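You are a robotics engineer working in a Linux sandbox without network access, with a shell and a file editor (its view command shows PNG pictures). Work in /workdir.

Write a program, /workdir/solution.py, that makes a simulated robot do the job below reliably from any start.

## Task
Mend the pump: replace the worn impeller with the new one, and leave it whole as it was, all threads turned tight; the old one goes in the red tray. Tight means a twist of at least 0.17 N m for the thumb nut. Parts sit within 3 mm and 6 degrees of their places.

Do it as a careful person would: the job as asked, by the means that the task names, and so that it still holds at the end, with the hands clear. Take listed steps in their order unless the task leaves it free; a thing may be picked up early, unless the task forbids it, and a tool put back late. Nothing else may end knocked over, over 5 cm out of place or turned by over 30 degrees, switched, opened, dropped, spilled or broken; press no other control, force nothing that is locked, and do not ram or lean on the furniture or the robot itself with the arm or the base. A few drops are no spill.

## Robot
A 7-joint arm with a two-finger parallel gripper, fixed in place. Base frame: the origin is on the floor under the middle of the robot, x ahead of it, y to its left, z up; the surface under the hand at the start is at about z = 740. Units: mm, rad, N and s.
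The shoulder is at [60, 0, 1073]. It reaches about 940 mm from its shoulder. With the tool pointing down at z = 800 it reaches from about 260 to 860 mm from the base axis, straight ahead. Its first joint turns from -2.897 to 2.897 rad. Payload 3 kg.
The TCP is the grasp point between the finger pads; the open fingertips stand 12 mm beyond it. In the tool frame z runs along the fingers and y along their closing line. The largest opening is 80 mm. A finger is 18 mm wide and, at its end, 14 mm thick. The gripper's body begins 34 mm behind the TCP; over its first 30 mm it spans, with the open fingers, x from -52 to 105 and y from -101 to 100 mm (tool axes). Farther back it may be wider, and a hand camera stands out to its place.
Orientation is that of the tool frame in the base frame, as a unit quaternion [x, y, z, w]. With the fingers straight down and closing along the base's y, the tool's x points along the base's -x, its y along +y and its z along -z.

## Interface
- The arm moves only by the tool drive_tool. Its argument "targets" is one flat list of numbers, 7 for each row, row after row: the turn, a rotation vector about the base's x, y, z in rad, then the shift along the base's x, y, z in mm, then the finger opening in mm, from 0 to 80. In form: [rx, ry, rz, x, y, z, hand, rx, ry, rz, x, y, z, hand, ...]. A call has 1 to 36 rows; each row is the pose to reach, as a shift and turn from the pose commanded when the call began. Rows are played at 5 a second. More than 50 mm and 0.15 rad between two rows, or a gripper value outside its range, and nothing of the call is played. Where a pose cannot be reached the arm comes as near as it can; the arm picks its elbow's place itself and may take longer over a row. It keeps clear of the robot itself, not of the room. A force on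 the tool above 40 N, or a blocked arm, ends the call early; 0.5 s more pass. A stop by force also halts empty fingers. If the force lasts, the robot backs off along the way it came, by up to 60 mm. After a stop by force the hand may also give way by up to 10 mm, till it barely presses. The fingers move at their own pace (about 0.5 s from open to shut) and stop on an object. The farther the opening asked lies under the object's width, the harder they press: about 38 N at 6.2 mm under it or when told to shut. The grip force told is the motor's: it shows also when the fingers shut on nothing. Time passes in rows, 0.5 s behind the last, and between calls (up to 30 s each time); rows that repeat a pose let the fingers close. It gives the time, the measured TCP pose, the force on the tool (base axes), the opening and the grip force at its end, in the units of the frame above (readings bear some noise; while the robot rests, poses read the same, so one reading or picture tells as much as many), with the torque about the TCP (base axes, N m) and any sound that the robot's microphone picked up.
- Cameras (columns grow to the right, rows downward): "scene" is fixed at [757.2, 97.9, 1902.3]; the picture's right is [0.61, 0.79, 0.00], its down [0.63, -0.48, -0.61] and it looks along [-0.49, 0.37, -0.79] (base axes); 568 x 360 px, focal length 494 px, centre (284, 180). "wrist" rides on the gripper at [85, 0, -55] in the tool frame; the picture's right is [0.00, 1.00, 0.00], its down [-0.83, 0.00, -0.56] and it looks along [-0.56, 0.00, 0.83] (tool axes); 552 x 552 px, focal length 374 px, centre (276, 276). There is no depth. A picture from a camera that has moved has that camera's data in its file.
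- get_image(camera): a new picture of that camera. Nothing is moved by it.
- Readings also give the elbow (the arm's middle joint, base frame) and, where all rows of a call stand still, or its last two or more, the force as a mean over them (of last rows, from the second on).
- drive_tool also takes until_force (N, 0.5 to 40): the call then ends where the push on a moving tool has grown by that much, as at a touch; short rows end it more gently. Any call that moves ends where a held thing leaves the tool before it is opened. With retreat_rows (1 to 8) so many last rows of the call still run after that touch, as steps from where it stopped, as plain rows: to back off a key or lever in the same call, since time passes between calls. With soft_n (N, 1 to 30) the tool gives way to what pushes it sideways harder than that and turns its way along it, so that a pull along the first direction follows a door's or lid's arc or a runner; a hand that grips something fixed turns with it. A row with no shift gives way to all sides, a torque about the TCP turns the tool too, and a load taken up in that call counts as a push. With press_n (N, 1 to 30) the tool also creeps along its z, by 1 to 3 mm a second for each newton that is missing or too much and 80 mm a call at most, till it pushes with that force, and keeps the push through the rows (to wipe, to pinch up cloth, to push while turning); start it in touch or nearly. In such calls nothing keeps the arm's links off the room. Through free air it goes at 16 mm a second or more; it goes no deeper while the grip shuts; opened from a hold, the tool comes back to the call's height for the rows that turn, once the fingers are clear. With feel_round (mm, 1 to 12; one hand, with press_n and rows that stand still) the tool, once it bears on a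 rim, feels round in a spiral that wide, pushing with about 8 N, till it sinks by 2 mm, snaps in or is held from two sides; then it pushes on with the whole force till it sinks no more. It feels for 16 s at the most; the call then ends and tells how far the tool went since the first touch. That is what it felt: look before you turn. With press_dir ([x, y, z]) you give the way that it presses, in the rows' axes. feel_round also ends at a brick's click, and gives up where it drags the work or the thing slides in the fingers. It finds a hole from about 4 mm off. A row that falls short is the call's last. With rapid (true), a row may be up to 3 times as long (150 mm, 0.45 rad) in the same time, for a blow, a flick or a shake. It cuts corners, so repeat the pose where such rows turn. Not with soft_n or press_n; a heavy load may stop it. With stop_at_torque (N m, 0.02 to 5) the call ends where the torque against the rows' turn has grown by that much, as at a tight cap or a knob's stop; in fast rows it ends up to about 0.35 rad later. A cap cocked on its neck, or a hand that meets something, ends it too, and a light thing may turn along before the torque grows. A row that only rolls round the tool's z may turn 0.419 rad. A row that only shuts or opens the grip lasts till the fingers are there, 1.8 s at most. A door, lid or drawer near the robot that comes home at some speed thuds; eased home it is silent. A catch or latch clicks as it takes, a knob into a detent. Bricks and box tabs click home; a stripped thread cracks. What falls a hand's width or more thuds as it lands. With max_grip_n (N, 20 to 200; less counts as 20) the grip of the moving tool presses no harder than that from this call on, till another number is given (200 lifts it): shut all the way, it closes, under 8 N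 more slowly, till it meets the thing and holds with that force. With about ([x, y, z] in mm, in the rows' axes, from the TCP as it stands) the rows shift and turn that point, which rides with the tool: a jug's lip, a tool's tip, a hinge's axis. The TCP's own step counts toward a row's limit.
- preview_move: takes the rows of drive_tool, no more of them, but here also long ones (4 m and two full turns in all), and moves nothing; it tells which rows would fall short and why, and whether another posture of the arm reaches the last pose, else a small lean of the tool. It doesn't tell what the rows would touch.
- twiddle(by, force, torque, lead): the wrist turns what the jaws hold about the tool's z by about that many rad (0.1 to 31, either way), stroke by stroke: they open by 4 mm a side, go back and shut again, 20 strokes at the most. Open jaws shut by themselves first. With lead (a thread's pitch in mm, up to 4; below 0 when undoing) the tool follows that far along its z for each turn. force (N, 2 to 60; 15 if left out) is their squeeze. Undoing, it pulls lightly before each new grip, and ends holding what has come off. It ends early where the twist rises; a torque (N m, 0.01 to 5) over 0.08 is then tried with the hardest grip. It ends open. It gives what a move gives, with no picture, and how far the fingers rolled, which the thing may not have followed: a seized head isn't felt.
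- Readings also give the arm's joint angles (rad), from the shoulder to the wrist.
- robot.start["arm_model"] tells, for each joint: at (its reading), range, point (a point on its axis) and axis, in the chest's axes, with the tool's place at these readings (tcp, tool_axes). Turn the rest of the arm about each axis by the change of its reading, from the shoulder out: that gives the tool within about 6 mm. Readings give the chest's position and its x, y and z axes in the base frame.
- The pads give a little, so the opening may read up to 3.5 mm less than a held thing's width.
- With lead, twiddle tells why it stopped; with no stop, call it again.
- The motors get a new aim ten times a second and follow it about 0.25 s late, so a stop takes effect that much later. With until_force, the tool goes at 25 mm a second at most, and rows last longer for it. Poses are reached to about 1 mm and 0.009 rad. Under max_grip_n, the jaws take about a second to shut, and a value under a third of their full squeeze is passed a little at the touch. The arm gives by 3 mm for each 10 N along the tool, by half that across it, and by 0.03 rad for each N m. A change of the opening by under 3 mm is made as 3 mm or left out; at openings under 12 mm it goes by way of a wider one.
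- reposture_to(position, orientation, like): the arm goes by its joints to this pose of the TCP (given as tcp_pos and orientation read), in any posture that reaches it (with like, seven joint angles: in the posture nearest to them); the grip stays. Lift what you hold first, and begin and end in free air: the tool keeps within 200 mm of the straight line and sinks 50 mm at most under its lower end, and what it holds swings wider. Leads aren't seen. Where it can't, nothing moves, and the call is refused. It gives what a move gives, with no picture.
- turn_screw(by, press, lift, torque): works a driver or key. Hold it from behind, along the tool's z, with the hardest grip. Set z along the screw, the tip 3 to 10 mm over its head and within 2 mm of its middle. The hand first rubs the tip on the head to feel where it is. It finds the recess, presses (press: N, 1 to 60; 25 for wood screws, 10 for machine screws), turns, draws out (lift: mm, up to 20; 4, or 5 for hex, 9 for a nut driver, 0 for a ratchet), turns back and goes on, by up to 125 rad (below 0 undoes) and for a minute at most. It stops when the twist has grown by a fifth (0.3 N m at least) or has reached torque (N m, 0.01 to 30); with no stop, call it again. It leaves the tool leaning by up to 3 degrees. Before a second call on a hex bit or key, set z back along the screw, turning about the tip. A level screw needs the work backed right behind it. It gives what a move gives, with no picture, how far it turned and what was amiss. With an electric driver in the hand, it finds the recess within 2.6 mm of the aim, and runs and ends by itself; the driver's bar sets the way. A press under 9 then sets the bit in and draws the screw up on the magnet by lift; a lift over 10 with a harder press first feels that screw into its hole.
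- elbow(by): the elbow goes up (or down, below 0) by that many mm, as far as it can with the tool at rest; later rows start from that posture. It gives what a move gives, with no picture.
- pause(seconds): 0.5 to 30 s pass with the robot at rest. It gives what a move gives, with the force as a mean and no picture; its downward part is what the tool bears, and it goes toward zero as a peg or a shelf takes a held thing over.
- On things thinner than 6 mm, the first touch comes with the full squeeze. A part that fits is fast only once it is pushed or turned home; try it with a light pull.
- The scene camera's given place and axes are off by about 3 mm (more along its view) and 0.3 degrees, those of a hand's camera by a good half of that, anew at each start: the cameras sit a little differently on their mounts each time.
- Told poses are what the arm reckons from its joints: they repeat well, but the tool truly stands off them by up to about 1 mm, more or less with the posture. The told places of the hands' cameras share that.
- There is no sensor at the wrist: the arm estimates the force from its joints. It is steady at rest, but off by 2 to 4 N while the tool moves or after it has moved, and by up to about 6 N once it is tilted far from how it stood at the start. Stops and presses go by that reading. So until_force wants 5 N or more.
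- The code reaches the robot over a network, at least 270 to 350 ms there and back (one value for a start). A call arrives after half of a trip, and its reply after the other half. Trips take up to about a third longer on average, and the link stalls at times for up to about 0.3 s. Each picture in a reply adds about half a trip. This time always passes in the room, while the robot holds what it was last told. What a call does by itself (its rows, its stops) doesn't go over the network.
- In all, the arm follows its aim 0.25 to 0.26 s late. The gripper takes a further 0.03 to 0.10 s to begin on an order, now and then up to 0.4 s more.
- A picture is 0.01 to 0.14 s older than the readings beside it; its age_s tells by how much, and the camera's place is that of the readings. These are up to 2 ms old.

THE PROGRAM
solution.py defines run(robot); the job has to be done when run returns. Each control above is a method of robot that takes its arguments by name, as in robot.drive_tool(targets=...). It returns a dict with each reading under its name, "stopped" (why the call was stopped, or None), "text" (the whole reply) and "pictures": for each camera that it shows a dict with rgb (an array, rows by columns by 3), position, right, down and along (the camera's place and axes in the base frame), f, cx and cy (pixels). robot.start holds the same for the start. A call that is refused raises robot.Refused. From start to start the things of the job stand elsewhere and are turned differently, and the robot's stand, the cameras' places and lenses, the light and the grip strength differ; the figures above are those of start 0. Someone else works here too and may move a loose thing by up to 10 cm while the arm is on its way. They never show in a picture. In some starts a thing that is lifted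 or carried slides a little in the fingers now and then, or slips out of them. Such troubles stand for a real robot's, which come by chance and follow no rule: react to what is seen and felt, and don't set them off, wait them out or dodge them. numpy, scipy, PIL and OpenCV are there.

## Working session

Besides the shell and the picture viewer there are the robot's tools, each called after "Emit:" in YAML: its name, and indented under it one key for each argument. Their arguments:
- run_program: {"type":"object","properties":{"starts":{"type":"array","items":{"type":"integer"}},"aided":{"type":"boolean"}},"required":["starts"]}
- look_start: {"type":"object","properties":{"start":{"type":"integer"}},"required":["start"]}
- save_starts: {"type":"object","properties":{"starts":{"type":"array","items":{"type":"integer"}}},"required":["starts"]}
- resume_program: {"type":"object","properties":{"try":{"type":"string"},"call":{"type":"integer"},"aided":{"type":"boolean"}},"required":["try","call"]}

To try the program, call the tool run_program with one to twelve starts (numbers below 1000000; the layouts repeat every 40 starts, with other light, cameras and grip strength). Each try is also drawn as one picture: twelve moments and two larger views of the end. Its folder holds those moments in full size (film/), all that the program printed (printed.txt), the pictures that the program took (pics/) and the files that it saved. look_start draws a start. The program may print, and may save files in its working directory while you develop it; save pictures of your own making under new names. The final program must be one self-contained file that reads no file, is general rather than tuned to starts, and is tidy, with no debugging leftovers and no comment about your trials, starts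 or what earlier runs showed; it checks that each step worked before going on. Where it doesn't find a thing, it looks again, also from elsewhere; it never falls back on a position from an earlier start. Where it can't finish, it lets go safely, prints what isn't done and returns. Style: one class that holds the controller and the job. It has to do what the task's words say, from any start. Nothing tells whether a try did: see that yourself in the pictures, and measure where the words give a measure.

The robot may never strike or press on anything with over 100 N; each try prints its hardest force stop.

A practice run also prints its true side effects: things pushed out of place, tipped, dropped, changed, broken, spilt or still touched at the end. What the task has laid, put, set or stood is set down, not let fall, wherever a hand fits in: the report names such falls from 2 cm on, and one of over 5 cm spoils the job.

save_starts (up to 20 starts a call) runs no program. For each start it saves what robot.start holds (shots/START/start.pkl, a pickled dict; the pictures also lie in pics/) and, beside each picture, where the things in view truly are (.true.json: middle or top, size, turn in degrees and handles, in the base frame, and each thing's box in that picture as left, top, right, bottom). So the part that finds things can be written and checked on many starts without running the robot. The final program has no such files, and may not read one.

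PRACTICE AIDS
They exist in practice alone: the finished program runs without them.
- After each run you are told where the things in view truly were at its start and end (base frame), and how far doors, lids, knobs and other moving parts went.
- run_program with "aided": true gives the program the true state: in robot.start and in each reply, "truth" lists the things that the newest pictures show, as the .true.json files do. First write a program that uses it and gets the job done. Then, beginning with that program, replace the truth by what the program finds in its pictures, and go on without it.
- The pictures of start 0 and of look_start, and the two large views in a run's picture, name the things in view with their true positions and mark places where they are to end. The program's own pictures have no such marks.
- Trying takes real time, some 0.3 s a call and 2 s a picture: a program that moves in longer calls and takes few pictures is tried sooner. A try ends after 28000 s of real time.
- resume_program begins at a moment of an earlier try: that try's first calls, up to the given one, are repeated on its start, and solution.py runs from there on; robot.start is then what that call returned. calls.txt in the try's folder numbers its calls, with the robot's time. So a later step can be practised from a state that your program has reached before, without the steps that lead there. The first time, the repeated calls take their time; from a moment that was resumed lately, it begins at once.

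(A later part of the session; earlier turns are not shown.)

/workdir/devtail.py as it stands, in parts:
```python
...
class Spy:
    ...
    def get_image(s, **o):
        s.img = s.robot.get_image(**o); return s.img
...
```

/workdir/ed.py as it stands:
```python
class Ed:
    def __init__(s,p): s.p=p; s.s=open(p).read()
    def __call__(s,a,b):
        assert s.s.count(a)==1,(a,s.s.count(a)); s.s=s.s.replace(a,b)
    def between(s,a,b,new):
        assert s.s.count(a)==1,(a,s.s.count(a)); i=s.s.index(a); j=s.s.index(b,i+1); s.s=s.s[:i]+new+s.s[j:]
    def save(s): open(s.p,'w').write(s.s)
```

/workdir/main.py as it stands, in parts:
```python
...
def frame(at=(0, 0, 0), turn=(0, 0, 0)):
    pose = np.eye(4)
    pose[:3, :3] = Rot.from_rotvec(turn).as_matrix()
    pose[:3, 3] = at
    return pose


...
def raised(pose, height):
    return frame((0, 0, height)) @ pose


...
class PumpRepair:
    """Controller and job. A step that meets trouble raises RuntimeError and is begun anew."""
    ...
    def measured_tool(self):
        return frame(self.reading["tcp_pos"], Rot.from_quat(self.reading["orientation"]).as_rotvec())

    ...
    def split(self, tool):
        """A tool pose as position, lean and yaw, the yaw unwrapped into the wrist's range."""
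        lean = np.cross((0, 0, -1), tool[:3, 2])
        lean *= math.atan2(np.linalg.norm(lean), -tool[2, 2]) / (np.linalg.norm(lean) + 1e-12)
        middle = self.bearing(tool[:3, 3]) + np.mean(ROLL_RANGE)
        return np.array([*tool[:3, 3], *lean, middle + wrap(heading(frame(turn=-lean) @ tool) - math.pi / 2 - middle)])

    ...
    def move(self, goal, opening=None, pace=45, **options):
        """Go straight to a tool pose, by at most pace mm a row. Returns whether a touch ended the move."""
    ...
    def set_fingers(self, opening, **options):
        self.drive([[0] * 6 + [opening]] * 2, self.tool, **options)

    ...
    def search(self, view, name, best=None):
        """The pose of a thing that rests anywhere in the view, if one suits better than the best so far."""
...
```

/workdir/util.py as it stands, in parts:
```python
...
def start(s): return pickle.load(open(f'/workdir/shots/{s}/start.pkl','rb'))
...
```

Emit:
resume_program:
  try: "045_start1010"
  call: 52
  aided: true

```text
start 1010: the program ran to its end; ended at 157 s after 11 calls; force stops 0; side effects: dp nut0 is still touched; picture: runs/046_start1010/film.png
truly, at the start (base frame, mm): pump motor middle [207.0, 699.0, 806.0], turned -5.0 degrees; pump seal middle [207.0, 699.0, 808.0], turned -5.0 degrees; new impeller middle [321.0, 760.0, 761.0], turned 2.0 degrees; pump housing middle [206.0, 687.0, 839.0], turned -5.0 degrees; thumb nut middle [159.0, 703.0, 856.0], turned -5.0 degrees; thumb nut middle [254.0, 695.0, 856.0], turned -5.0 degrees; red tray top [432.0, 754.0, 753.0], turned -88.0 degrees; drain pump board middle [159.0, 803.0, 744.0], turned 2.0 degrees
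truly, at the end (base frame, mm): pump motor middle [205.0, 701.0, 806.0], turned -4.0 degrees; pump seal middle [205.0, 701.0, 808.0], turned -4.0 degrees; new impeller middle [321.0, 760.0, 761.0], turned 2.0 degrees; pump housing middle [204.0, 689.0, 839.0], turned -4.0 degrees; thumb nut middle [157.0, 705.0, 870.0], turned 168.0 degrees; thumb nut middle [252.0, 698.0, 856.0], turned -4.0 degrees; red tray top [432.0, 754.0, 753.0], turned -88.0 degrees; drain pump board middle [160.0, 803.0, 744.0], turned 2.0 degrees; tray middle [432.0, 754.0, 760.0], turned 2.0 degrees; drain pump leaflet middle [161.0, 1132.0, 873.0], turned 1.0 degrees
start [157.2, 705.2, 868.8] F [-0.6, 2.7, 1.1] T [-0.08, -0.03, -0.11] w 23.8 42.0 [1.604, 0.747, -0.215, 1.511, 0.19, 0.902, 1.4] 
lift [157.2, 705.1, 868.7] F [-0.8, 2.7, 0.6] T [-0.14, -0.25, 0.01] w 23.8 42.1 [1.604, 0.747, -0.213, 1.511, 0.19, 0.902, 1.4] stopped in row 3: the force on the tool changed by as much as was asked; the commanded pose now lies on the ro
rest [157.2, 705.1, 868.7] F [-0.4, 2.0, 0.7] T [-0.13, -0.23, 0.01] w 23.8 41.6 [1.604, 0.747, -0.213, 1.511, 0.19, 0.902, 1.4] 
step [157.2, 705.1, 868.7] F [-0.2, 2.0, -1.6] T [-0.14, -0.22, 0.01] w 23.8 42.0 [1.604, 0.747, -0.213, 1.511, 0.19, 0.902, 1.4] 
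step [157.3, 705.8, 871.1] F [-0.6, 2.1, -0.1] T [-0.13, -0.25, 0.13] w 23.8 42.2 [1.604, 0.745, -0.213, 1.508, 0.188, 0.908, 1.4] 
step [157.5, 705.8, 872.0] F [-0.5, 2.2, -0.8] T [-0.05, -0.07, -0.06] w 23.8 41.8 [1.604, 0.744, -0.213, 1.508, 0.188, 0.908, 1.401] 
step [157.5, 705.7, 872.8] F [-0.6, 1.6, -1.3] T [-0.09, -0.08, -0.13] w 23.8 42.1 [1.604, 0.744, -0.213, 1.508, 0.188, 0.909, 1.401] 
step [157.3, 705.9, 873.8] F [0.1, 1.2, -1.0] T [-0.04, -0.09, -0.04] w 23.8 42.0 [1.604, 0.74, -0.213, 1.508, 0.188, 0.911, 1.401] 
step [157.3, 705.7, 874.9] F [0.5, 1.5, -0.1] T [-0.03, 0.03, -0.13] w 23.8 41.9 [1.604, 0.74, -0.213, 1.508, 0.187, 0.913, 1.401] 
step [157.3, 705.6, 875.9] F [-0.4, 1.5, -0.2] T [-0.09, -0.07, -0.02] w 23.8 42.2 [1.604, 0.738, -0.213, 1.508, 0.187, 0.915, 1.401] 
step [157.4, 705.9, 876.8] F [-1.2, 0.6, -0.1] T [0.07, -0.15, -0.02] w 23.8 42.7 [1.604, 0.737, -0.213, 1.508, 0.187, 0.916, 1.401]
```

```bash
cd /workdir && cp main.py solution.py
```

```text
(no output)
```

```bash
cd /workdir && cat > exp9.py <<'EOF'
def run(robot):
    def show(tag, r): print(tag, r['tcp_pos'], 'F', r['ft_force'], 'T', r['torque'], (r['stopped'] or '')[:40])
    show('start', robot.start)
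    for i in range(14):
        r = robot.drive_tool(targets=[0, 0, 0, 0, 0, 0.5, 0]); show('step', r)
        if r['ft_force'][2] < -14: break
EOF
cp exp9.py solution.py
```

```text
(no output)
```

Emit:
resume_program:
  try: "045_start1010"
  call: 52
  aided: true

```text
start 1010: the program ran to its end; ended at 159 s after 14 calls; force stops 0; side effects: dp nut0 is still touched; picture: runs/047_start1010/film.png
truly, at the start (base frame, mm): pump motor middle [207.0, 699.0, 806.0], turned -5.0 degrees; pump seal middle [207.0, 699.0, 808.0], turned -5.0 degrees; new impeller middle [321.0, 760.0, 761.0], turned 2.0 degrees; pump housing middle [206.0, 687.0, 839.0], turned -5.0 degrees; thumb nut middle [159.0, 703.0, 856.0], turned -5.0 degrees; thumb nut middle [254.0, 695.0, 856.0], turned -5.0 degrees; red tray top [432.0, 754.0, 753.0], turned -88.0 degrees; drain pump board middle [159.0, 803.0, 744.0], turned 2.0 degrees
truly, at the end (base frame, mm): pump motor middle [205.0, 701.0, 806.0], turned -4.0 degrees; pump seal middle [205.0, 701.0, 808.0], turned -4.0 degrees; new impeller middle [321.0, 760.0, 761.0], turned 2.0 degrees; pump housing middle [204.0, 689.0, 839.0], turned -4.0 degrees; thumb nut middle [157.0, 705.0, 869.0], turned 168.0 degrees; thumb nut middle [252.0, 698.0, 856.0], turned -4.0 degrees; red tray top [432.0, 754.0, 753.0], turned -88.0 degrees; drain pump board middle [160.0, 803.0, 744.0], turned 2.0 degrees; tray middle [432.0, 754.0, 760.0], turned 2.0 degrees; drain pump leaflet middle [161.0, 1132.0, 873.0], turned 1.0 degrees
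start [157.2, 705.2, 868.8] F [-0.6, 2.7, 1.1] T [-0.08, -0.03, -0.11] 
step [157.2, 705.2, 868.8] F [0.0, 1.9, 0.7] T [-0.07, -0.03, -0.09] 
step [157.3, 705.4, 869.0] F [0.1, 1.6, 1.1] T [-0.11, -0.05, -0.03] 
step [157.4, 705.3, 870.0] F [0.9, 1.4, -0.1] T [-0.22, 0.19, 0.02] 
step [157.3, 705.5, 871.0] F [1.4, 2.5, -1.1] T [-0.36, 0.2, 0.11] 
step [157.3, 705.5, 870.9] F [1.4, 2.6, -1.2] T [-0.37, 0.19, 0.11] 
step [157.3, 705.7, 871.9] F [0.5, 1.6, -1.2] T [-0.42, 0.06, -0.14] 
step [157.2, 705.4, 872.5] F [0.8, 1.4, -0.8] T [-0.22, -0.01, -0.04] 
step [157.2, 705.4, 872.4] F [0.7, 1.3, -0.9] T [-0.21, -0.03, -0.05] 
step [157.4, 705.5, 873.7] F [0.7, 1.8, -1.3] T [-0.17, 0.01, -0.02] 
step [157.4, 705.5, 873.6] F [0.7, 1.8, -1.2] T [-0.18, 0.01, -0.03] 
step [157.6, 705.6, 874.3] F [0.0, 2.5, -1.3] T [-0.18, -0.03, -0.13] 
step [157.6, 705.5, 874.1] F [0.1, 2.3, -1.2] T [-0.16, -0.02, -0.13] 
step [157.1, 705.4, 875.2] F [0.0, 1.6, -1.5] T [-0.03, 0.12, -0.03] 
step [157.4, 705.5, 876.4] F [-0.1, 2.2, -1.0] T [-0.3, -0.06, -0.04]
```

Emit:
resume_program:
  try: "045_start1010"
  call: 73
  aided: true

```text
start 1010: the program ran to its end; ended at 202 s after 14 calls; force stops 0; side effects: dp nut0 is still touched; picture: runs/048_start1010/film.png
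truly, at the start (base frame, mm): pump motor middle [207.0, 699.0, 806.0], turned -5.0 degrees; pump seal middle [207.0, 699.0, 808.0], turned -5.0 degrees; new impeller middle [321.0, 760.0, 761.0], turned 2.0 degrees; pump housing middle [206.0, 687.0, 839.0], turned -5.0 degrees; thumb nut middle [159.0, 703.0, 856.0], turned -5.0 degrees; thumb nut middle [254.0, 695.0, 856.0], turned -5.0 degrees; red tray top [432.0, 754.0, 753.0], turned -88.0 degrees; drain pump board middle [159.0, 803.0, 744.0], turned 2.0 degrees
truly, at the end (base frame, mm): pump motor middle [204.0, 702.0, 806.0], turned -3.0 degrees; pump seal middle [204.0, 702.0, 808.0], turned -3.0 degrees; new impeller middle [321.0, 760.0, 761.0], turned 2.0 degrees; pump housing middle [204.0, 690.0, 839.0], turned -3.0 degrees; thumb nut middle [157.0, 705.0, 868.0], turned 171.0 degrees; thumb nut middle [252.0, 699.0, 856.0], turned -2.0 degrees; red tray top [432.0, 754.0, 753.0], turned -88.0 degrees; drain pump board middle [160.0, 803.0, 744.0], turned 2.0 degrees; tray middle [432.0, 754.0, 760.0], turned 2.0 degrees; drain pump leaflet middle [161.0, 1132.0, 873.0], turned 1.0 degrees
start [156.6, 704.7, 869.1] F [-0.3, -0.3, 0.7] T [-0.29, 0.06, 0.19] 
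step [156.6, 704.7, 869.1] F [0.6, 2.1, 0.5] T [-0.29, 0.05, 0.2] 
step [156.7, 704.8, 870.1] F [0.3, 0.2, -0.2] T [-0.03, -0.08, 0.03] 
step [156.7, 704.9, 870.3] F [0.2, 0.1, -0.2] T [-0.02, -0.08, 0.03] 
step [156.6, 705.0, 871.2] F [0.6, 0.1, 0.3] T [0.02, 0.01, -0.02] 
step [156.6, 704.9, 871.1] F [0.7, 0.1, 0.4] T [0.02, 0.01, -0.01] 
step [156.7, 705.0, 872.2] F [0.8, 1.0, -0.5] T [-0.04, 0.05, -0.04] 
step [156.7, 705.0, 872.1] F [0.8, 0.9, -0.5] T [-0.03, 0.05, -0.04] 
step [156.7, 704.8, 873.0] F [0.4, 1.2, -1.3] T [0.03, 0.07, 0.04] 
step [156.7, 704.8, 872.9] F [0.5, 1.2, -1.3] T [0.03, 0.07, 0.04] 
step [156.7, 705.0, 873.8] F [-0.4, 0.8, -0.9] T [0.01, -0.05, -0.03] 
step [156.8, 705.0, 874.8] F [0.2, 1.6, -0.9] T [-0.1, -0.05, -0.04] 
step [156.8, 705.0, 874.8] F [0.2, 1.7, -0.8] T [-0.12, -0.05, -0.04] 
step [156.7, 705.0, 875.7] F [0.3, 0.8, -1.2] T [0.06, 0.0, -0.14] 
step [156.7, 705.0, 875.6] F [0.4, 0.8, -1.2] T [0.05, 0.01, -0.14]
```

```bash
cd /workdir && cp main.py solution.py
```

```text
(no output)
```

```bash
cd /workdir && python - <<'EOF'
from ed import Ed
r=Ed('main.py')
r('''        stuck = seated and self.move(raised(hand, 6), pace=2, until_force=7)
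''','''        stuck = seated and not self.comes_free()
''')
r('''    def pick(self, name):
''','''    def comes_free(self):
        """Whether a light pull raises the held part. The force is judged at rest, between short steps."""
        before = self.reading["ft_force"][2]
        for _ in range(4):
            self.move(raised(self.tool, 1.5), pace=1)
            if before - self.reading["ft_force"][2] > 7:
                return False
        return True

    def pick(self, name):
''')
r.save()
EOF
cat > exp9.py <<'EOF'

def run(robot):
    class Wrap:
        def __getattr__(s, k): return getattr(robot, k)
        def drive_tool(s, **o):
            r = robot.drive_tool(**o); print(r['tcp_pos'], 'F', r['ft_force'], 'w', r['width'], (r['stopped'] or '')[:40]); return r
    j = PumpRepair.__new__(PumpRepair); j.robot = Wrap(); j.reading = robot.start; j.tool = j.measured_tool()
    j.shoulder = np.array([60., 0, 1073]); j.opening = 0; j.held = None
    if robot.start['width'] > 28: j.set_fingers(0, max_grip_n=45)
    j.held = 'left nut'; print('before', j.reading['ft_force']); z = j.tool
    print('FREE', j.comes_free())
    j.move(raised(z, 9), pace=1); j.move(z, pace=1)
EOF
cat main.py exp9.py > solution.py
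```

```text
(no output)
```

Emit:
resume_program:
  try: "045_start1010"
  call: 52
  aided: true

```text
start 1010: the program ran to its end; ended at 154 s after 6 calls; force stops 0; side effects: dp nut0 is still touched; picture: runs/049_start1010/film.png
truly, at the start (base frame, mm): pump motor middle [207.0, 699.0, 806.0], turned -5.0 degrees; pump seal middle [207.0, 699.0, 808.0], turned -5.0 degrees; new impeller middle [321.0, 760.0, 761.0], turned 2.0 degrees; pump housing middle [206.0, 687.0, 839.0], turned -5.0 degrees; thumb nut middle [159.0, 703.0, 856.0], turned -5.0 degrees; thumb nut middle [254.0, 695.0, 856.0], turned -5.0 degrees; red tray top [432.0, 754.0, 753.0], turned -88.0 degrees; drain pump board middle [159.0, 803.0, 744.0], turned 2.0 degrees
truly, at the end (base frame, mm): pump motor middle [205.0, 701.0, 806.0], turned -4.0 degrees; pump seal middle [205.0, 702.0, 808.0], turned -4.0 degrees; new impeller middle [321.0, 760.0, 761.0], turned 2.0 degrees; pump housing middle [204.0, 689.0, 839.0], turned -4.0 degrees; thumb nut middle [157.0, 705.0, 862.0], turned 168.0 degrees; thumb nut middle [252.0, 698.0, 856.0], turned -4.0 degrees; red tray top [432.0, 754.0, 753.0], turned -88.0 degrees; drain pump board middle [160.0, 803.0, 744.0], turned 2.0 degrees; tray middle [432.0, 754.0, 760.0], turned 2.0 degrees; drain pump leaflet middle [161.0, 1132.0, 873.0], turned 1.0 degrees
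before [-0.6, 2.7, 1.1]
[157.2, 705.2, 868.8] F [0.2, 2.7, -2.0] w 23.8 
[157.5, 705.5, 872.0] F [0.0, 1.5, -0.3] w 23.8 
[157.4, 705.8, 873.0] F [1.0, 2.3, 0.8] w 23.8 
[157.4, 705.6, 875.2] F [0.8, 1.9, -0.3] w 23.8 
FREE True
[157.4, 705.5, 878.3] F [0.2, 2.1, -0.8] w 23.8 
[156.9, 705.4, 868.8] F [-1.7, 0.9, -0.2] w 23.8
```

Emit:
resume_program:
  try: "045_start1010"
  call: 73
  aided: true

```text
start 1010: the program ran to its end; ended at 197 s after 6 calls; force stops 0; side effects: dp nut0 is still touched; picture: runs/050_start1010/film.png
truly, at the start (base frame, mm): pump motor middle [207.0, 699.0, 806.0], turned -5.0 degrees; pump seal middle [207.0, 699.0, 808.0], turned -5.0 degrees; new impeller middle [321.0, 760.0, 761.0], turned 2.0 degrees; pump housing middle [206.0, 687.0, 839.0], turned -5.0 degrees; thumb nut middle [159.0, 703.0, 856.0], turned -5.0 degrees; thumb nut middle [254.0, 695.0, 856.0], turned -5.0 degrees; red tray top [432.0, 754.0, 753.0], turned -88.0 degrees; drain pump board middle [159.0, 803.0, 744.0], turned 2.0 degrees
truly, at the end (base frame, mm): pump motor middle [204.0, 702.0, 806.0], turned -3.0 degrees; pump seal middle [204.0, 702.0, 808.0], turned -3.0 degrees; new impeller middle [321.0, 760.0, 761.0], turned 2.0 degrees; pump housing middle [204.0, 690.0, 839.0], turned -3.0 degrees; thumb nut middle [156.0, 705.0, 862.0], turned 171.0 degrees; thumb nut middle [252.0, 699.0, 856.0], turned -2.0 degrees; red tray top [432.0, 754.0, 753.0], turned -88.0 degrees; drain pump board middle [160.0, 803.0, 744.0], turned 2.0 degrees; tray middle [432.0, 754.0, 760.0], turned 2.0 degrees; drain pump leaflet middle [161.0, 1132.0, 873.0], turned 1.0 degrees
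before [-0.3, -0.3, 0.7]
[156.6, 705.0, 870.9] F [0.3, 2.0, 0.5] w 24.1 
[156.7, 705.0, 872.0] F [1.0, 1.3, -1.0] w 24.1 
[156.9, 704.9, 874.1] F [0.6, 1.7, -1.4] w 24.1 
[156.6, 704.8, 874.8] F [0.5, 2.6, -1.8] w 24.1 
FREE True
[156.8, 704.7, 878.3] F [-0.6, 1.1, -0.5] w 24.1 
[156.5, 704.8, 869.2] F [0.8, 2.0, -1.2] w 24.1
```

Emit:
resume_program:
  try: "045_start1010"
  call: 42
  aided: true

```text
start 1010: the program ran to its end; ended at 116 s after 6 calls; force stops 0; side effects: dp nut0 is still touched; picture: runs/051_start1010/film.png
truly, at the start (base frame, mm): pump motor middle [207.0, 699.0, 806.0], turned -5.0 degrees; pump seal middle [207.0, 699.0, 808.0], turned -5.0 degrees; new impeller middle [321.0, 760.0, 761.0], turned 2.0 degrees; pump housing middle [206.0, 687.0, 839.0], turned -5.0 degrees; thumb nut middle [159.0, 703.0, 856.0], turned -5.0 degrees; thumb nut middle [254.0, 695.0, 856.0], turned -5.0 degrees; red tray top [432.0, 754.0, 753.0], turned -88.0 degrees; drain pump board middle [159.0, 803.0, 744.0], turned 2.0 degrees
truly, at the end (base frame, mm): pump motor middle [201.0, 701.0, 806.0], turned -5.0 degrees; pump seal middle [201.0, 701.0, 808.0], turned -5.0 degrees; new impeller middle [321.0, 760.0, 761.0], turned 2.0 degrees; pump housing middle [200.0, 688.0, 839.0], turned -5.0 degrees; thumb nut middle [153.0, 705.0, 861.0], turned -176.0 degrees; thumb nut middle [249.0, 696.0, 856.0], turned -4.0 degrees; red tray top [432.0, 754.0, 753.0], turned -88.0 degrees; drain pump board middle [160.0, 803.0, 744.0], turned 2.0 degrees; tray middle [432.0, 754.0, 760.0], turned 2.0 degrees; drain pump leaflet middle [161.0, 1132.0, 873.0], turned 1.0 degrees
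[159.4, 703.6, 867.0] F [-1.1, 2.3, 0.9] w 23.8 
before [-1.1, 2.3, 0.9]
[159.4, 703.6, 867.0] F [-2.0, 3.3, -1.0] w 23.8 
[159.4, 703.4, 867.0] F [-2.0, 4.3, -4.3] w 23.8 
[159.5, 702.7, 867.1] F [-2.2, 3.8, -6.3] w 23.8 
FREE False
[160.6, 703.5, 872.0] F [2.5, 1.4, -11.9] w 23.8 
[156.3, 704.3, 867.4] F [-7.5, 0.9, -0.6] w 23.5
```

Emit:
resume_program:
  try: "045_start1010"
  call: 116
  aided: true

```text
start 1010: the program ran to its end; ended at 285 s after 6 calls; force stops 0; side effects: dp nut0 is still touched; picture: runs/052_start1010/film.png
truly, at the start (base frame, mm): pump motor middle [207.0, 699.0, 806.0], turned -5.0 degrees; pump seal middle [207.0, 699.0, 808.0], turned -5.0 degrees; new impeller middle [321.0, 760.0, 761.0], turned 2.0 degrees; pump housing middle [206.0, 687.0, 839.0], turned -5.0 degrees; thumb nut middle [159.0, 703.0, 856.0], turned -5.0 degrees; thumb nut middle [254.0, 695.0, 856.0], turned -5.0 degrees; red tray top [432.0, 754.0, 753.0], turned -88.0 degrees; drain pump board middle [159.0, 803.0, 744.0], turned 2.0 degrees
truly, at the end (base frame, mm): pump motor middle [204.0, 701.0, 806.0], turned 1.0 degrees; pump seal middle [204.0, 701.0, 808.0], turned 1.0 degrees; new impeller middle [321.0, 760.0, 761.0], turned 2.0 degrees; pump housing middle [204.0, 689.0, 839.0], turned 1.0 degrees; thumb nut middle [156.0, 701.0, 862.0], turned 175.0 degrees; thumb nut middle [252.0, 702.0, 856.0], turned 2.0 degrees; red tray top [432.0, 754.0, 753.0], turned -88.0 degrees; drain pump board middle [160.0, 803.0, 744.0], turned 2.0 degrees; tray middle [432.0, 754.0, 760.0], turned 2.0 degrees; drain pump leaflet middle [161.0, 1132.0, 873.0], turned 1.0 degrees
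before [-0.7, 1.9, 1.2]
[156.3, 701.1, 869.7] F [-0.6, 2.4, -1.1] w 23.8 
[156.5, 701.3, 872.2] F [-0.1, 1.9, 0.5] w 23.8 
[156.4, 701.7, 873.9] F [0.2, 2.4, -0.1] w 23.8 
[156.3, 701.3, 874.7] F [0.0, 0.9, -0.3] w 23.8 
FREE True
[156.5, 701.3, 877.9] F [0.4, 1.7, -1.1] w 23.8 
[156.0, 700.9, 869.7] F [0.2, 1.7, 0.9] w 23.8
```

```bash
cd /workdir && cp main_045.py solution.py
```

```text
(no output)
```

```bash
cd /workdir && python - <<'EOF'
import glob,re,numpy as np
d=[]
for f in sorted(glob.glob('runs/0[2-4]*/log.txt')):
    L=open(f).read().split('\n')
    for a,b in zip(L,L[1:]):
        if "'until_force': 7" in b and 'max_grip_n' in a:
            fa=eval(re.search(r' F (\[.*?\])',a).group(1)); fb=eval(re.search(r' F (\[.*?\])',b).group(1))
            d.append((round(fa[2]-fb[2],1),f,'stopped' in b))
d.sort(); print(len(d)); print(d[-12:]); print(sum(x[2] for x in d))
EOF
diff main.py main_045.py
```

```text
201
[(3.2, 'runs/038_start217/log.txt', False), (3.2, 'runs/038_start218/log.txt', False), (3.3, 'runs/038_start216/log.txt', False), (3.4, 'runs/025_start6/log.txt', False), (3.5, 'runs/025_start11/log.txt', False), (3.5, 'runs/038_start225/log.txt', False), (3.6, 'runs/024_start39/log.txt', False), (3.7, 'runs/044_start234/log.txt', False), (3.8, 'runs/044_start230/log.txt', False), (4.1, 'runs/038_start218/log.txt', False), (4.7, 'runs/038_start218/log.txt', False), (5.3, 'runs/038_start225/log.txt', False)]
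0
907,915d906
<     def comes_free(self):
<         """Whether a light pull raises the held part. The force is judged at rest, between short steps."""
<         before = self.reading["ft_force"][2]
<         for _ in range(4):
<             self.move(raised(self.tool, 1.5), pace=1)
<             if before - self.reading["ft_force"][2] > 7:
<                 return False
<         return True
< 
947c938
<         stuck = seated and not self.comes_free()
---
>         stuck = seated and self.move(raised(hand, 6), pace=2, until_force=7)
```

```bash
cd /workdir && cp main.py solution.py && cp main.py main_053.py && python -c "import solution; print('ok')"; awk 'length > 120' solution.py | wc -l
```

```text
ok
0
```

Emit:
run_program:
  starts: [1012,1013,1014,1015,1016,1017,1018,1019,1020,1021,1022,1023]

```text
start 1012: the program ran to its end; ended at 1035 s after 498 calls; force stops 0; side effects: none; picture: runs/053_start1012/film.png
truly, at the start (base frame, mm): pump motor middle [189.0, 750.0, 806.0], turned -20.0 degrees; pump seal middle [189.0, 750.0, 808.0], turned -20.0 degrees; new impeller middle [350.0, 604.0, 761.0], turned 68.0 degrees; pump housing middle [185.0, 738.0, 839.0], turned -20.0 degrees; thumb nut middle [144.0, 766.0, 856.0], turned -20.0 degrees; thumb nut middle [234.0, 734.0, 856.0], turned -20.0 degrees; red tray top [484.0, 696.0, 753.0], turned -89.0 degrees
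truly, at the end (base frame, mm): pump motor middle [189.0, 751.0, 806.0], turned -20.0 degrees; pump seal middle [189.0, 751.0, 808.0], turned -21.0 degrees; pump housing middle [186.0, 741.0, 839.0], turned -21.0 degrees; thumb nut middle [144.0, 768.0, 856.0], turned 152.0 degrees; thumb nut middle [234.0, 735.0, 856.0], turned 20.0 degrees; worn impeller middle [479.0, 689.0, 765.0], turned 47.0 degrees; red tray top [484.0, 696.0, 753.0], turned -89.0 degrees; drain pump board middle [212.0, 751.0, 744.0], turned 1.0 degrees
268 s: stopped in row 16: the held thing left the tool; the commanded pose is now the measured one
396 s: stopped in row 4: the held thing left the tool; the commanded pose is now the measured one
566 s: stopped in row 4: the held thing left the tool; the commanded pose is now the measured one
725 s: stopped in row 5: the held thing left the tool; the commanded pose is now the measured one
The pump is mended.

start 1013: the program ran to its end; ended at 830 s after 382 calls; force stops 0; side effects: none; picture: runs/053_start1013/film.png
truly, at the start (base frame, mm): pump motor middle [827.0, 1.0, 806.0], turned -135.0 degrees; pump seal middle [827.0, 1.0, 808.0], turned -135.0 degrees; new impeller middle [816.0, -166.0, 761.0], turned 110.0 degrees; pump housing middle [819.0, 10.0, 839.0], turned -135.0 degrees; thumb nut middle [861.0, 35.0, 856.0], turned -135.0 degrees; thumb nut middle [793.0, -32.0, 856.0], turned -135.0 degrees; red tray top [721.0, -252.0, 753.0], turned 85.0 degrees
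truly, at the end (base frame, mm): pump motor middle [825.0, 2.0, 806.0], turned -136.0 degrees; pump seal middle [825.0, 2.0, 808.0], turned -136.0 degrees; pump housing middle [817.0, 10.0, 839.0], turned -136.0 degrees; thumb nut middle [859.0, 36.0, 856.0], turned -165.0 degrees; thumb nut middle [790.0, -32.0, 856.0], turned 145.0 degrees; worn impeller middle [723.0, -254.0, 765.0], turned -107.0 degrees; red tray top [721.0, -252.0, 753.0], turned 85.0 degrees; drain pump board middle [868.0, -87.0, 744.0], turned -90.0 degrees; tray middle [721.0, -252.0, 760.0], turned 175.0 degrees
The pump is mended.

start 1014: the program ran to its end; ended at 852 s after 389 calls; force stops 0; side effects: none; picture: runs/053_start1014/film.png
truly, at the start (base frame, mm): pump motor middle [535.0, 602.0, 806.0], turned 7.0 degrees; new impeller middle [451.0, 444.0, 761.0], turned 141.0 degrees; pump housing middle [537.0, 589.0, 839.0], turned 7.0 degrees; thumb nut middle [488.0, 596.0, 856.0], turned 7.0 degrees; thumb nut middle [583.0, 607.0, 856.0], turned 7.0 degrees; red tray top [616.0, 371.0, 753.0], turned -64.0 degrees
truly, at the end (base frame, mm): pump motor middle [535.0, 599.0, 806.0], turned 6.0 degrees; pump seal middle [535.0, 599.0, 808.0], turned 6.0 degrees; pump housing middle [536.0, 587.0, 839.0], turned 7.0 degrees; thumb nut middle [487.0, 593.0, 856.0], turned -49.0 degrees; thumb nut middle [582.0, 604.0, 856.0], turned -124.0 degrees; worn impeller middle [618.0, 373.0, 765.0], turned 54.0 degrees; red tray top [616.0, 371.0, 753.0], turned -64.0 degrees; drain pump board middle [477.0, 565.0, 744.0], turned -44.0 degrees; tray middle [616.0, 371.0, 760.0], turned 26.0 degrees
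The pump is mended.

start 1015: the program ran to its end; ended at 1118 s after 586 calls; force stops 0; side effects: none; picture: runs/053_start1015/film.png
truly, at the start (base frame, mm): pump motor middle [98.0, 793.0, 806.0], turned 3.0 degrees; pump seal middle [98.0, 793.0, 808.0], turned 3.0 degrees; new impeller middle [379.0, 676.0, 761.0], turned -162.0 degrees; pump housing middle [99.0, 781.0, 839.0], turned 3.0 degrees; thumb nut middle [50.0, 790.0, 856.0], turned 3.0 degrees; thumb nut middle [146.0, 796.0, 856.0], turned 3.0 degrees; red tray top [188.0, 605.0, 753.0], turned 37.0 degrees
truly, at the end (base frame, mm): pump motor middle [98.0, 777.0, 806.0], turned 4.0 degrees; pump seal middle [98.0, 777.0, 808.0], turned 4.0 degrees; pump housing middle [98.0, 764.0, 839.0], turned 3.0 degrees; thumb nut middle [50.0, 774.0, 856.0], turned -147.0 degrees; thumb nut middle [146.0, 780.0, 856.0], turned -135.0 degrees; worn impeller middle [189.0, 607.0, 765.0], turned 21.0 degrees; red tray top [188.0, 604.0, 753.0], turned 37.0 degrees; tray middle [188.0, 604.0, 760.0], turned 127.0 degrees; drain pump board middle [195.0, 743.0, 744.0], turned -3.0 degrees
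889 s: the pump isn't back in its place
922 s: the fingers met something over the pump
990 s: the pump isn't back in its place
1045 s: the fingers met something over the pump
1100 s: the fingers met something over the pump
1112 s: the fingers met something over the pump
Not done: put the pump back

start 1016: the program ran to its end; ended at 845 s after 391 calls; force stops 0; side effects: none; picture: runs/053_start1016/film.png
truly, at the start (base frame, mm): pump motor middle [38.0, 617.0, 806.0], turned 22.0 degrees; pump seal middle [38.0, 617.0, 808.0], turned 22.0 degrees; new impeller middle [247.0, 617.0, 761.0], turned -17.0 degrees; pump housing middle [42.0, 606.0, 839.0], turned 22.0 degrees; thumb nut middle [-7.0, 599.0, 856.0], turned 22.0 degrees; thumb nut middle [82.0, 635.0, 856.0], turned 22.0 degrees; red tray top [337.0, 594.0, 753.0], turned 14.0 degrees
truly, at the end (base frame, mm): pump motor middle [39.0, 616.0, 806.0], turned 22.0 degrees; pump seal middle [39.0, 616.0, 808.0], turned 21.0 degrees; pump housing middle [44.0, 605.0, 839.0], turned 22.0 degrees; thumb nut middle [-5.0, 598.0, 856.0], turned 136.0 degrees; thumb nut middle [84.0, 633.0, 856.0], turned -94.0 degrees; worn impeller middle [338.0, 596.0, 765.0], turned 2.0 degrees; red tray top [337.0, 594.0, 753.0], turned 14.0 degrees; drain pump board middle [93.0, 695.0, 744.0], turned 2.0 degrees
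453 s: stopped in row 4: the held thing left the tool; the commanded pose is now the measured one
The pump is mended.

start 1017: the program ran to its end; ended at 799 s after 357 calls; force stops 0; side effects: none; picture: runs/053_start1017/film.png
truly, at the start (base frame, mm): pump motor middle [395.0, 553.0, 806.0], turned -70.0 degrees; pump seal middle [395.0, 553.0, 808.0], turned -70.0 degrees; new impeller middle [544.0, 427.0, 761.0], turned 50.0 degrees; pump housing middle [384.0, 549.0, 839.0], turned -70.0 degrees; thumb nut middle [378.0, 598.0, 856.0], turned -70.0 degrees; thumb nut middle [412.0, 508.0, 856.0], turned -70.0 degrees; red tray top [677.0, 313.0, 753.0], turned -131.0 degrees; tray middle [677.0, 313.0, 760.0], turned -41.0 degrees; drain pump board middle [513.0, 536.0, 744.0], turned -41.0 degrees
truly, at the end (base frame, mm): pump motor middle [394.0, 554.0, 806.0], turned -71.0 degrees; pump seal middle [394.0, 554.0, 808.0], turned -71.0 degrees; pump housing middle [383.0, 550.0, 839.0], turned -72.0 degrees; thumb nut middle [379.0, 600.0, 856.0], turned -25.0 degrees; thumb nut middle [409.0, 509.0, 856.0], turned -14.0 degrees; worn impeller middle [679.0, 314.0, 765.0], turned -16.0 degrees; red tray top [677.0, 313.0, 753.0], turned -131.0 degrees; drain pump board middle [514.0, 536.0, 744.0], turned -41.0 degrees
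The pump is mended.

start 1018: the program ran to its end; ended at 825 s after 380 calls; force stops 0; side effects: none; picture: runs/053_start1018/film.png
truly, at the start (base frame, mm): pump motor middle [840.0, -49.0, 806.0], turned -54.0 degrees; pump seal middle [840.0, -49.0, 808.0], turned -54.0 degrees; new impeller middle [688.0, 35.0, 761.0], turned 19.0 degrees; pump housing middle [830.0, -56.0, 839.0], turned -54.0 degrees; thumb nut middle [812.0, -10.0, 856.0], turned -54.0 degrees; thumb nut middle [868.0, -88.0, 856.0], turned -54.0 degrees; red tray top [714.0, -240.0, 753.0], turned 75.0 degrees
truly, at the end (base frame, mm): pump motor middle [836.0, -53.0, 806.0], turned -55.0 degrees; pump seal middle [836.0, -53.0, 808.0], turned -55.0 degrees; pump housing middle [826.0, -60.0, 839.0], turned -55.0 degrees; thumb nut middle [808.0, -14.0, 856.0], turned 34.0 degrees; thumb nut middle [863.0, -92.0, 856.0], turned 35.0 degrees; worn impeller middle [715.0, -241.0, 765.0], turned -127.0 degrees; red tray top [714.0, -240.0, 753.0], turned 75.0 degrees; drain pump board middle [794.0, -48.0, 744.0], turned -92.0 degrees; tray middle [714.0, -240.0, 760.0], turned 165.0 degrees
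The pump is mended.

start 1019: the program ran to its end; ended at 791 s after 361 calls; force stops 0; side effects: none; picture: runs/053_start1019/film.png
truly, at the start (base frame, mm): pump motor middle [725.0, 63.0, 806.0], turned -85.0 degrees; pump seal middle [725.0, 63.0, 808.0], turned -85.0 degrees; new impeller middle [642.0, -104.0, 761.0], turned -119.0 degrees; pump housing middle [713.0, 62.0, 839.0], turned -85.0 degrees; thumb nut middle [720.0, 111.0, 856.0], turned -85.0 degrees; thumb nut middle [729.0, 15.0, 856.0], turned -85.0 degrees; red tray top [719.0, -333.0, 753.0], turned 177.0 degrees
truly, at the end (base frame, mm): pump motor middle [724.0, 63.0, 806.0], turned -85.0 degrees; pump seal middle [724.0, 63.0, 808.0], turned -85.0 degrees; pump housing middle [712.0, 62.0, 839.0], turned -85.0 degrees; thumb nut middle [719.0, 111.0, 856.0], turned -97.0 degrees; thumb nut middle [728.0, 15.0, 856.0], turned 99.0 degrees; worn impeller middle [721.0, -334.0, 765.0], turned -72.0 degrees; red tray top [719.0, -333.0, 753.0], turned 177.0 degrees; drain pump board middle [792.0, -67.0, 744.0], turned -93.0 degrees
The pump is mended.

start 1020: the program ran to its end; ended at 822 s after 379 calls; force stops 0; side effects: none; picture: runs/053_start1020/film.png
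truly, at the start (base frame, mm): pump motor middle [41.0, 614.0, 806.0], turned -9.0 degrees; pump seal middle [41.0, 614.0, 808.0], turned -9.0 degrees; new impeller middle [186.0, 557.0, 761.0], turned -120.0 degrees; pump housing middle [39.0, 602.0, 839.0], turned -9.0 degrees; thumb nut middle [-6.0, 622.0, 856.0], turned -9.0 degrees; thumb nut middle [89.0, 607.0, 856.0], turned -9.0 degrees; red tray top [307.0, 609.0, 753.0], turned 171.0 degrees; tray middle [307.0, 609.0, 760.0], turned -99.0 degrees
truly, at the end (base frame, mm): pump motor middle [40.0, 615.0, 806.0], turned -12.0 degrees; pump seal middle [40.0, 615.0, 808.0], turned -12.0 degrees; pump housing middle [37.0, 603.0, 839.0], turned -12.0 degrees; thumb nut middle [-7.0, 625.0, 856.0], turned 74.0 degrees; thumb nut middle [87.0, 605.0, 856.0], turned -62.0 degrees; worn impeller middle [308.0, 610.0, 765.0], turned -24.0 degrees; red tray top [307.0, 609.0, 753.0], turned 171.0 degrees; drain pump board middle [60.0, 689.0, 744.0], turned -1.0 degrees; tray middle [307.0, 609.0, 760.0], turned -99.0 degrees
The pump is mended.

start 1021: the program ran to its end; ended at 832 s after 374 calls; force stops 0; side effects: none; picture: runs/053_start1021/film.png
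truly, at the start (base frame, mm): pump motor middle [75.0, 631.0, 806.0], turned 34.0 degrees; pump seal middle [75.0, 631.0, 808.0], turned 34.0 degrees; new impeller middle [416.0, 591.0, 761.0], turned 141.0 degrees; pump housing middle [81.0, 621.0, 839.0], turned 34.0 degrees; thumb nut middle [35.0, 604.0, 856.0], turned 34.0 degrees; thumb nut middle [114.0, 658.0, 856.0], turned 34.0 degrees; red tray top [255.0, 600.0, 753.0], turned -109.0 degrees
truly, at the end (base frame, mm): pump motor middle [74.0, 631.0, 806.0], turned 34.0 degrees; pump seal middle [74.0, 631.0, 808.0], turned 34.0 degrees; pump housing middle [81.0, 621.0, 839.0], turned 33.0 degrees; thumb nut middle [34.0, 604.0, 856.0], turned -18.0 degrees; thumb nut middle [114.0, 658.0, 856.0], turned -120.0 degrees; worn impeller middle [256.0, 602.0, 765.0], turned 33.0 degrees; red tray top [255.0, 600.0, 753.0], turned -109.0 degrees; tray middle [255.0, 600.0, 760.0], turned -19.0 degrees; drain pump board middle [193.0, 709.0, 744.0], turned 1.0 degrees
The pump is mended.

start 1022: the program ran to its end; ended at 792 s after 360 calls; force stops 0; side effects: none; picture: runs/053_start1022/film.png
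truly, at the start (base frame, mm): pump motor middle [162.0, 694.0, 806.0], turned 27.0 degrees; pump seal middle [162.0, 694.0, 808.0], turned 27.0 degrees; new impeller middle [330.0, 705.0, 761.0], turned 109.0 degrees; pump housing middle [167.0, 683.0, 839.0], turned 27.0 degrees; thumb nut middle [119.0, 672.0, 856.0], turned 27.0 degrees; thumb nut middle [205.0, 716.0, 856.0], turned 27.0 degrees; red tray top [462.0, 748.0, 753.0], turned -87.0 degrees
truly, at the end (base frame, mm): pump motor middle [163.0, 698.0, 806.0], turned 23.0 degrees; pump seal middle [163.0, 698.0, 808.0], turned 23.0 degrees; pump housing middle [168.0, 688.0, 839.0], turned 23.0 degrees; thumb nut middle [119.0, 679.0, 856.0], turned -110.0 degrees; thumb nut middle [207.0, 717.0, 856.0], turned -112.0 degrees; worn impeller middle [460.0, 741.0, 765.0], turned 45.0 degrees; red tray top [462.0, 749.0, 753.0], turned -87.0 degrees; drain pump board middle [189.0, 796.0, 744.0], turned 3.0 degrees
The pump is mended.

start 1023: the program ran to its end; ended at 852 s after 384 calls; force stops 0; side effects: none; picture: runs/053_start1023/film.png
truly, at the start (base frame, mm): pump motor middle [43.0, 744.0, 806.0], turned -17.0 degrees; pump seal middle [43.0, 744.0, 808.0], turned -17.0 degrees; new impeller middle [208.0, 592.0, 761.0], turned -1.0 degrees; pump housing middle [39.0, 732.0, 839.0], turned -17.0 degrees; thumb nut middle [-3.0, 758.0, 856.0], turned -17.0 degrees; thumb nut middle [89.0, 730.0, 856.0], turned -17.0 degrees; red tray top [382.0, 674.0, 753.0], turned -91.0 degrees
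truly, at the end (base frame, mm): pump motor middle [43.0, 742.0, 806.0], turned -17.0 degrees; pump seal middle [43.0, 743.0, 808.0], turned -17.0 degrees; pump housing middle [40.0, 731.0, 839.0], turned -17.0 degrees; thumb nut middle [-3.0, 756.0, 856.0], turned -9.0 degrees; thumb nut middle [89.0, 729.0, 856.0], turned -23.0 degrees; worn impeller middle [383.0, 675.0, 765.0], turned 21.0 degrees; red tray top [382.0, 674.0, 753.0], turned -91.0 degrees; drain pump board middle [113.0, 739.0, 744.0], turned -1.0 degrees
170 s: stopped in row 16: the held thing left the tool; the commanded pose is now the measured one
The pump is mended.
```

```bash
cd /workdir && awk '$2>835' runs/053_start1015/calls.txt | awk '{printf "%s:%s:%s ", $1,$2,substr($4,1,3)}'; echo; ls runs/053_start1015/pics | grep png | tail -40 | tr '\n' ' '; ls runs/053_start1015/film
```

```text
379:835.4:dri 380:837.3:dri 381:838.7:dri 382:840.9:dri 383:841.9:dri 384:843.3:pau 385:843.8:get 386:846.0:dri 387:847.4:pau 388:847.8:get 389:849.1:dri 390:850.4:pau 391:850.8:get 392:853.7:dri 393:855.1:dri 394:856.6:dri 395:858.4:dri 396:859.8:dri 397:861.7:dri 398:862.7:dri 399:864.1:pau 400:864.4:get 401:866.6:dri 402:868.0:pau 403:868.3:get 404:869.6:dri 405:871.0:pau 406:871.3:get 407:874.4:dri 408:875.8:dri 409:877.2:dri 410:879.1:dri 411:880.5:dri 412:882.8:dri 413:883.9:dri 414:885.2:pau 415:885.5:get 416:887.7:dri 417:889.0:pau 418:889.4:get 419:891.0:pau 420:892.3:dri 421:893.3:dri 422:894.6:pau 423:895.0:get 424:896.3:dri 425:897.6:pau 426:898.0:get 427:900.9:dri 428:902.3:dri 429:903.8:dri 430:905.6:dri 431:907.0:dri 432:909.3:dri 433:910.5:dri 434:911.8:pau 435:912.1:get 436:914.2:dri 437:915.5:pau 438:915.9:get 439:917.1:dri 440:918.4:pau 441:918.8:get 442:921.8:dri 443:923.1:pau 444:924.3:dri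 445:925.3:dri 446:926.4:dri 447:927.8:pau 448:928.2:get 449:929.5:dri 450:930.8:pau 451:931.2:get 452:934.2:dri 453:935.6:dri 454:937.0:dri 455:938.9:dri 456:940.3:dri 457:942.6:dri 458:943.6:dri 459:945.0:pau 460:945.4:get 461:947.5:dri 462:948.8:pau 463:949.1:get 464:950.4:dri 465:951.7:pau 466:952.1:get 467:955.0:dri 468:956.4:dri 469:957.8:dri 470:959.6:dri 471:961.1:dri 472:963.3:dri 473:964.4:dri 474:965.7:pau 475:966.0:get 476:968.1:dri 477:969.5:pau 478:969.9:get 479:971.2:dri 480:972.6:pau 481:972.9:get 482:975.9:dri 483:977.3:dri 484:978.7:dri 485:980.6:dri 486:982.0:dri 487:984.3:dri 488:985.4:dri 489:986.7:pau 490:987.0:get 491:989.1:dri 492:990.5:pau 493:990.8:get 494:992.4:pau 495:993.6:dri 496:994.6:dri 497:996.0:pau 498:996.3:get 499:997.8:dri 500:999.1:pau 501:999.5:get 502:1002.4:dri 503:1003.8:dri 504:1005.2:dri 505:1007.1:dri 506:1008.7:dri 507:1011.0:dri 508:1012.1:dri 509:1013.4:pau 510:1013.8:get 511:1015.9:dri 512:1017.2:pau 513:1017.6:get 514:1019.0:dri 515:1020.3:pau 516:1020.7:get 517:1023.6:dri 518:1025.0:dri 519:1026.5:dri 520:1028.3:dri 521:1029.8:dri 522:1032.1:dri 523:1033.1:dri 524:1034.5:pau 525:1034.8:get 526:1036.9:dri 527:1038.2:pau 528:1038.7:get 529:1040.1:dri 530:1041.4:pau 531:1041.8:get 532:1044.8:dri 533:1046.1:pau 534:1047.4:dri 535:1048.4:dri 536:1049.5:dri 537:1050.9:pau 538:1051.3:get 539:1052.6:dri 540:1053.9:pau 541:1054.3:get 542:1057.2:dri 543:1058.6:dri 544:1060.0:dri 545:1062.1:dri 546:1063.5:dri 547:1065.8:dri 548:1066.8:dri 549:1068.2:pau 550:1068.6:get 551:1070.7:dri 552:1072.0:pau 553:1072.3:get 554:1073.7:dri 555:1075.0:pau 556:1075.4:get 557:1078.3:dri 558:1079.7:dri 559:1081.4:dri 560:1083.4:dri 561:1084.8:dri 562:1087.1:dri 563:1088.3:dri 564:1089.7:pau 565:1090.0:get 566:1092.3:dri 567:1093.7:pau 568:1094.0:get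 569:1095.3:dri 570:1096.6:pau 571:1096.9:get 572:1100.0:dri 573:1101.3:pau 574:1102.5:dri 575:1103.5:dri 576:1104.6:dri 577:1106.0:pau 578:1106.3:get 579:1107.6:dri 580:1109.0:pau 581:1109.3:get 582:1112.3:dri 583:1113.7:pau 584:1114.9:dri 585:1115.9:dri 586:1118.1:dri 
440_wrist.png 443_wrist.png 452_wrist.png 455_wrist.png 458_wrist.png 468_wrist.png 471_wrist.png 476_wrist.png 479_wrist.png 488_wrist.png 491_wrist.png 494_wrist.png 501_wrist.png 505_wrist.png 514_wrist.png 517_wrist.png 520_wrist.png 529_wrist.png 532_wrist.png 535_wrist.png 545_wrist.png 548_wrist.png 553_wrist.png 556_wrist.png 565_wrist.png 568_wrist.png 571_wrist.png 581_wrist.png 584_wrist.png 587_wrist.png 594_wrist.png 597_wrist.png 606_wrist.png 609_wrist.png 612_wrist.png 622_wrist.png 625_wrist.png 628_wrist.png 635_wrist.png 638_wrist.png 00_0s.png
01_35s.png
02_73s.png
03_118s.png
04_172s.png
05_248s.png
06_382s.png
07_531s.png
08_710s.png
09_839s.png
10_979s.png
11_1118s.png
```

View /workdir/runs/053_start1015/film.png

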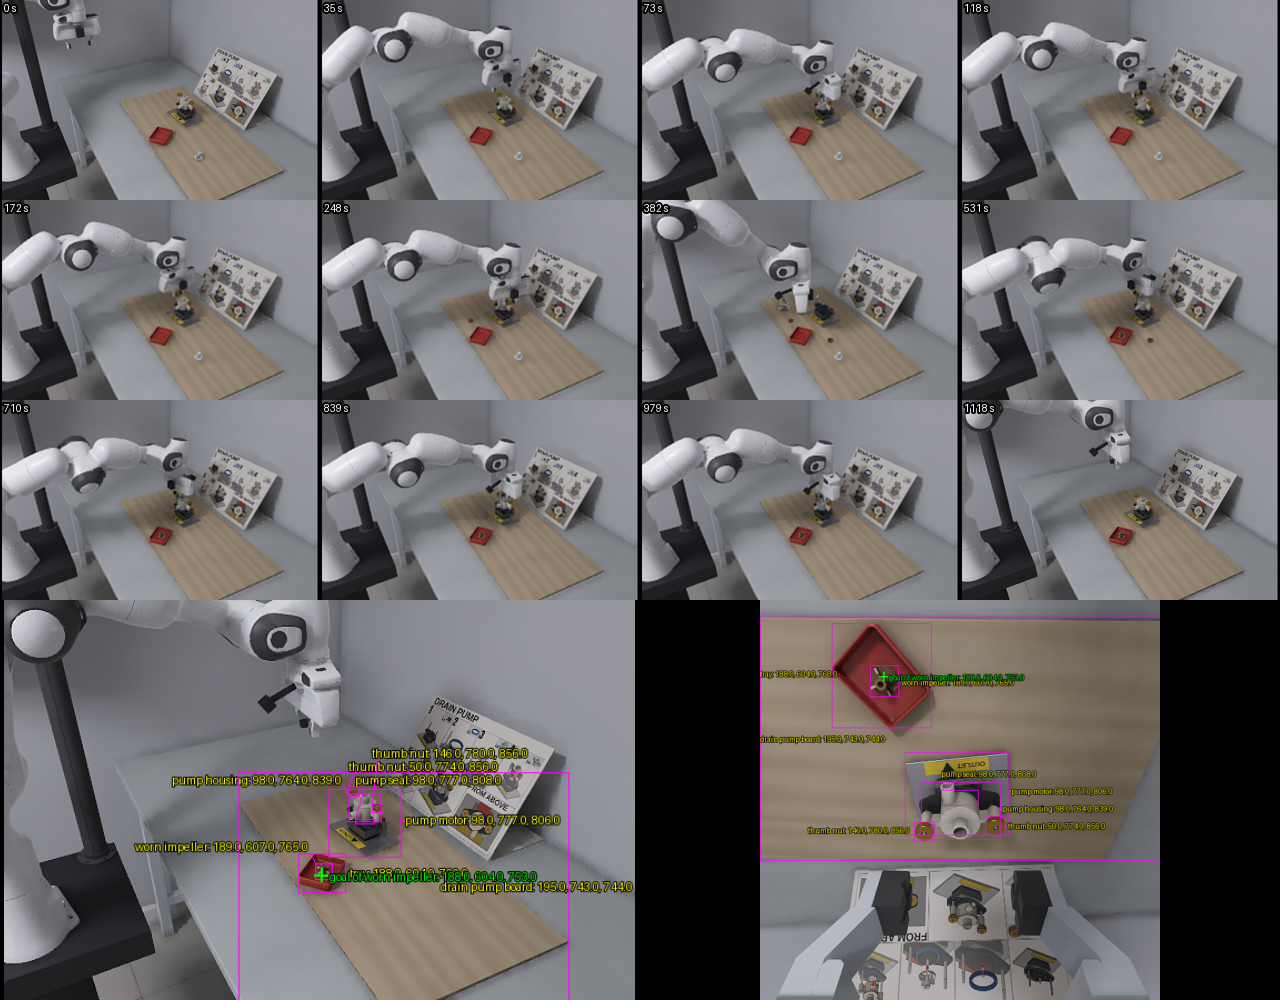

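```bash
cd /workdir && cat > exp9.py <<'EOF'

def run(robot):
    def truth():
        for t in robot.get_image(camera='wrist').get('truth') or []:
            if t['name'] in ('pump motor',): print('      ', t['name'], t['centre'], t['yaw'], t['tilt'])
    class Wrap:
        def __getattr__(s, k): return getattr(robot, k)
        def drive_tool(s, **o):
            r = robot.drive_tool(**o); print(r['tcp_pos'], 'F', r['ft_force'], 'T', r['torque'], 'w', r['width'], r['finger_force'], r['joint angles'], (r['stopped'] or '')[:40], 'out of reach' in r['text']); truth(); return r
    j = PumpRepair.__new__(PumpRepair); j.robot = Wrap(); j.reading = robot.start; j.tool = j.measured_tool()
    j.shoulder = np.array([60., 0, 1073]); j.opening = 40; j.held = None
    print(robot.start['tcp_pos'], robot.start['ft_force'], robot.start['width'], robot.start['stopped']); truth()
    j.set_fingers(0, max_grip_n=200); start = j.tool; way = frame((0, 16, 0))
    j.move(raised(start, 5), pace=2)
    j.move(way @ raised(start, 5), pace=3)
    j.move(way @ start, pace=2)
    j.set_fingers(40)
    j.move(raised(j.tool, 44))
EOF
cat main.py exp9.py > solution.py
```

```text
(no output)
```

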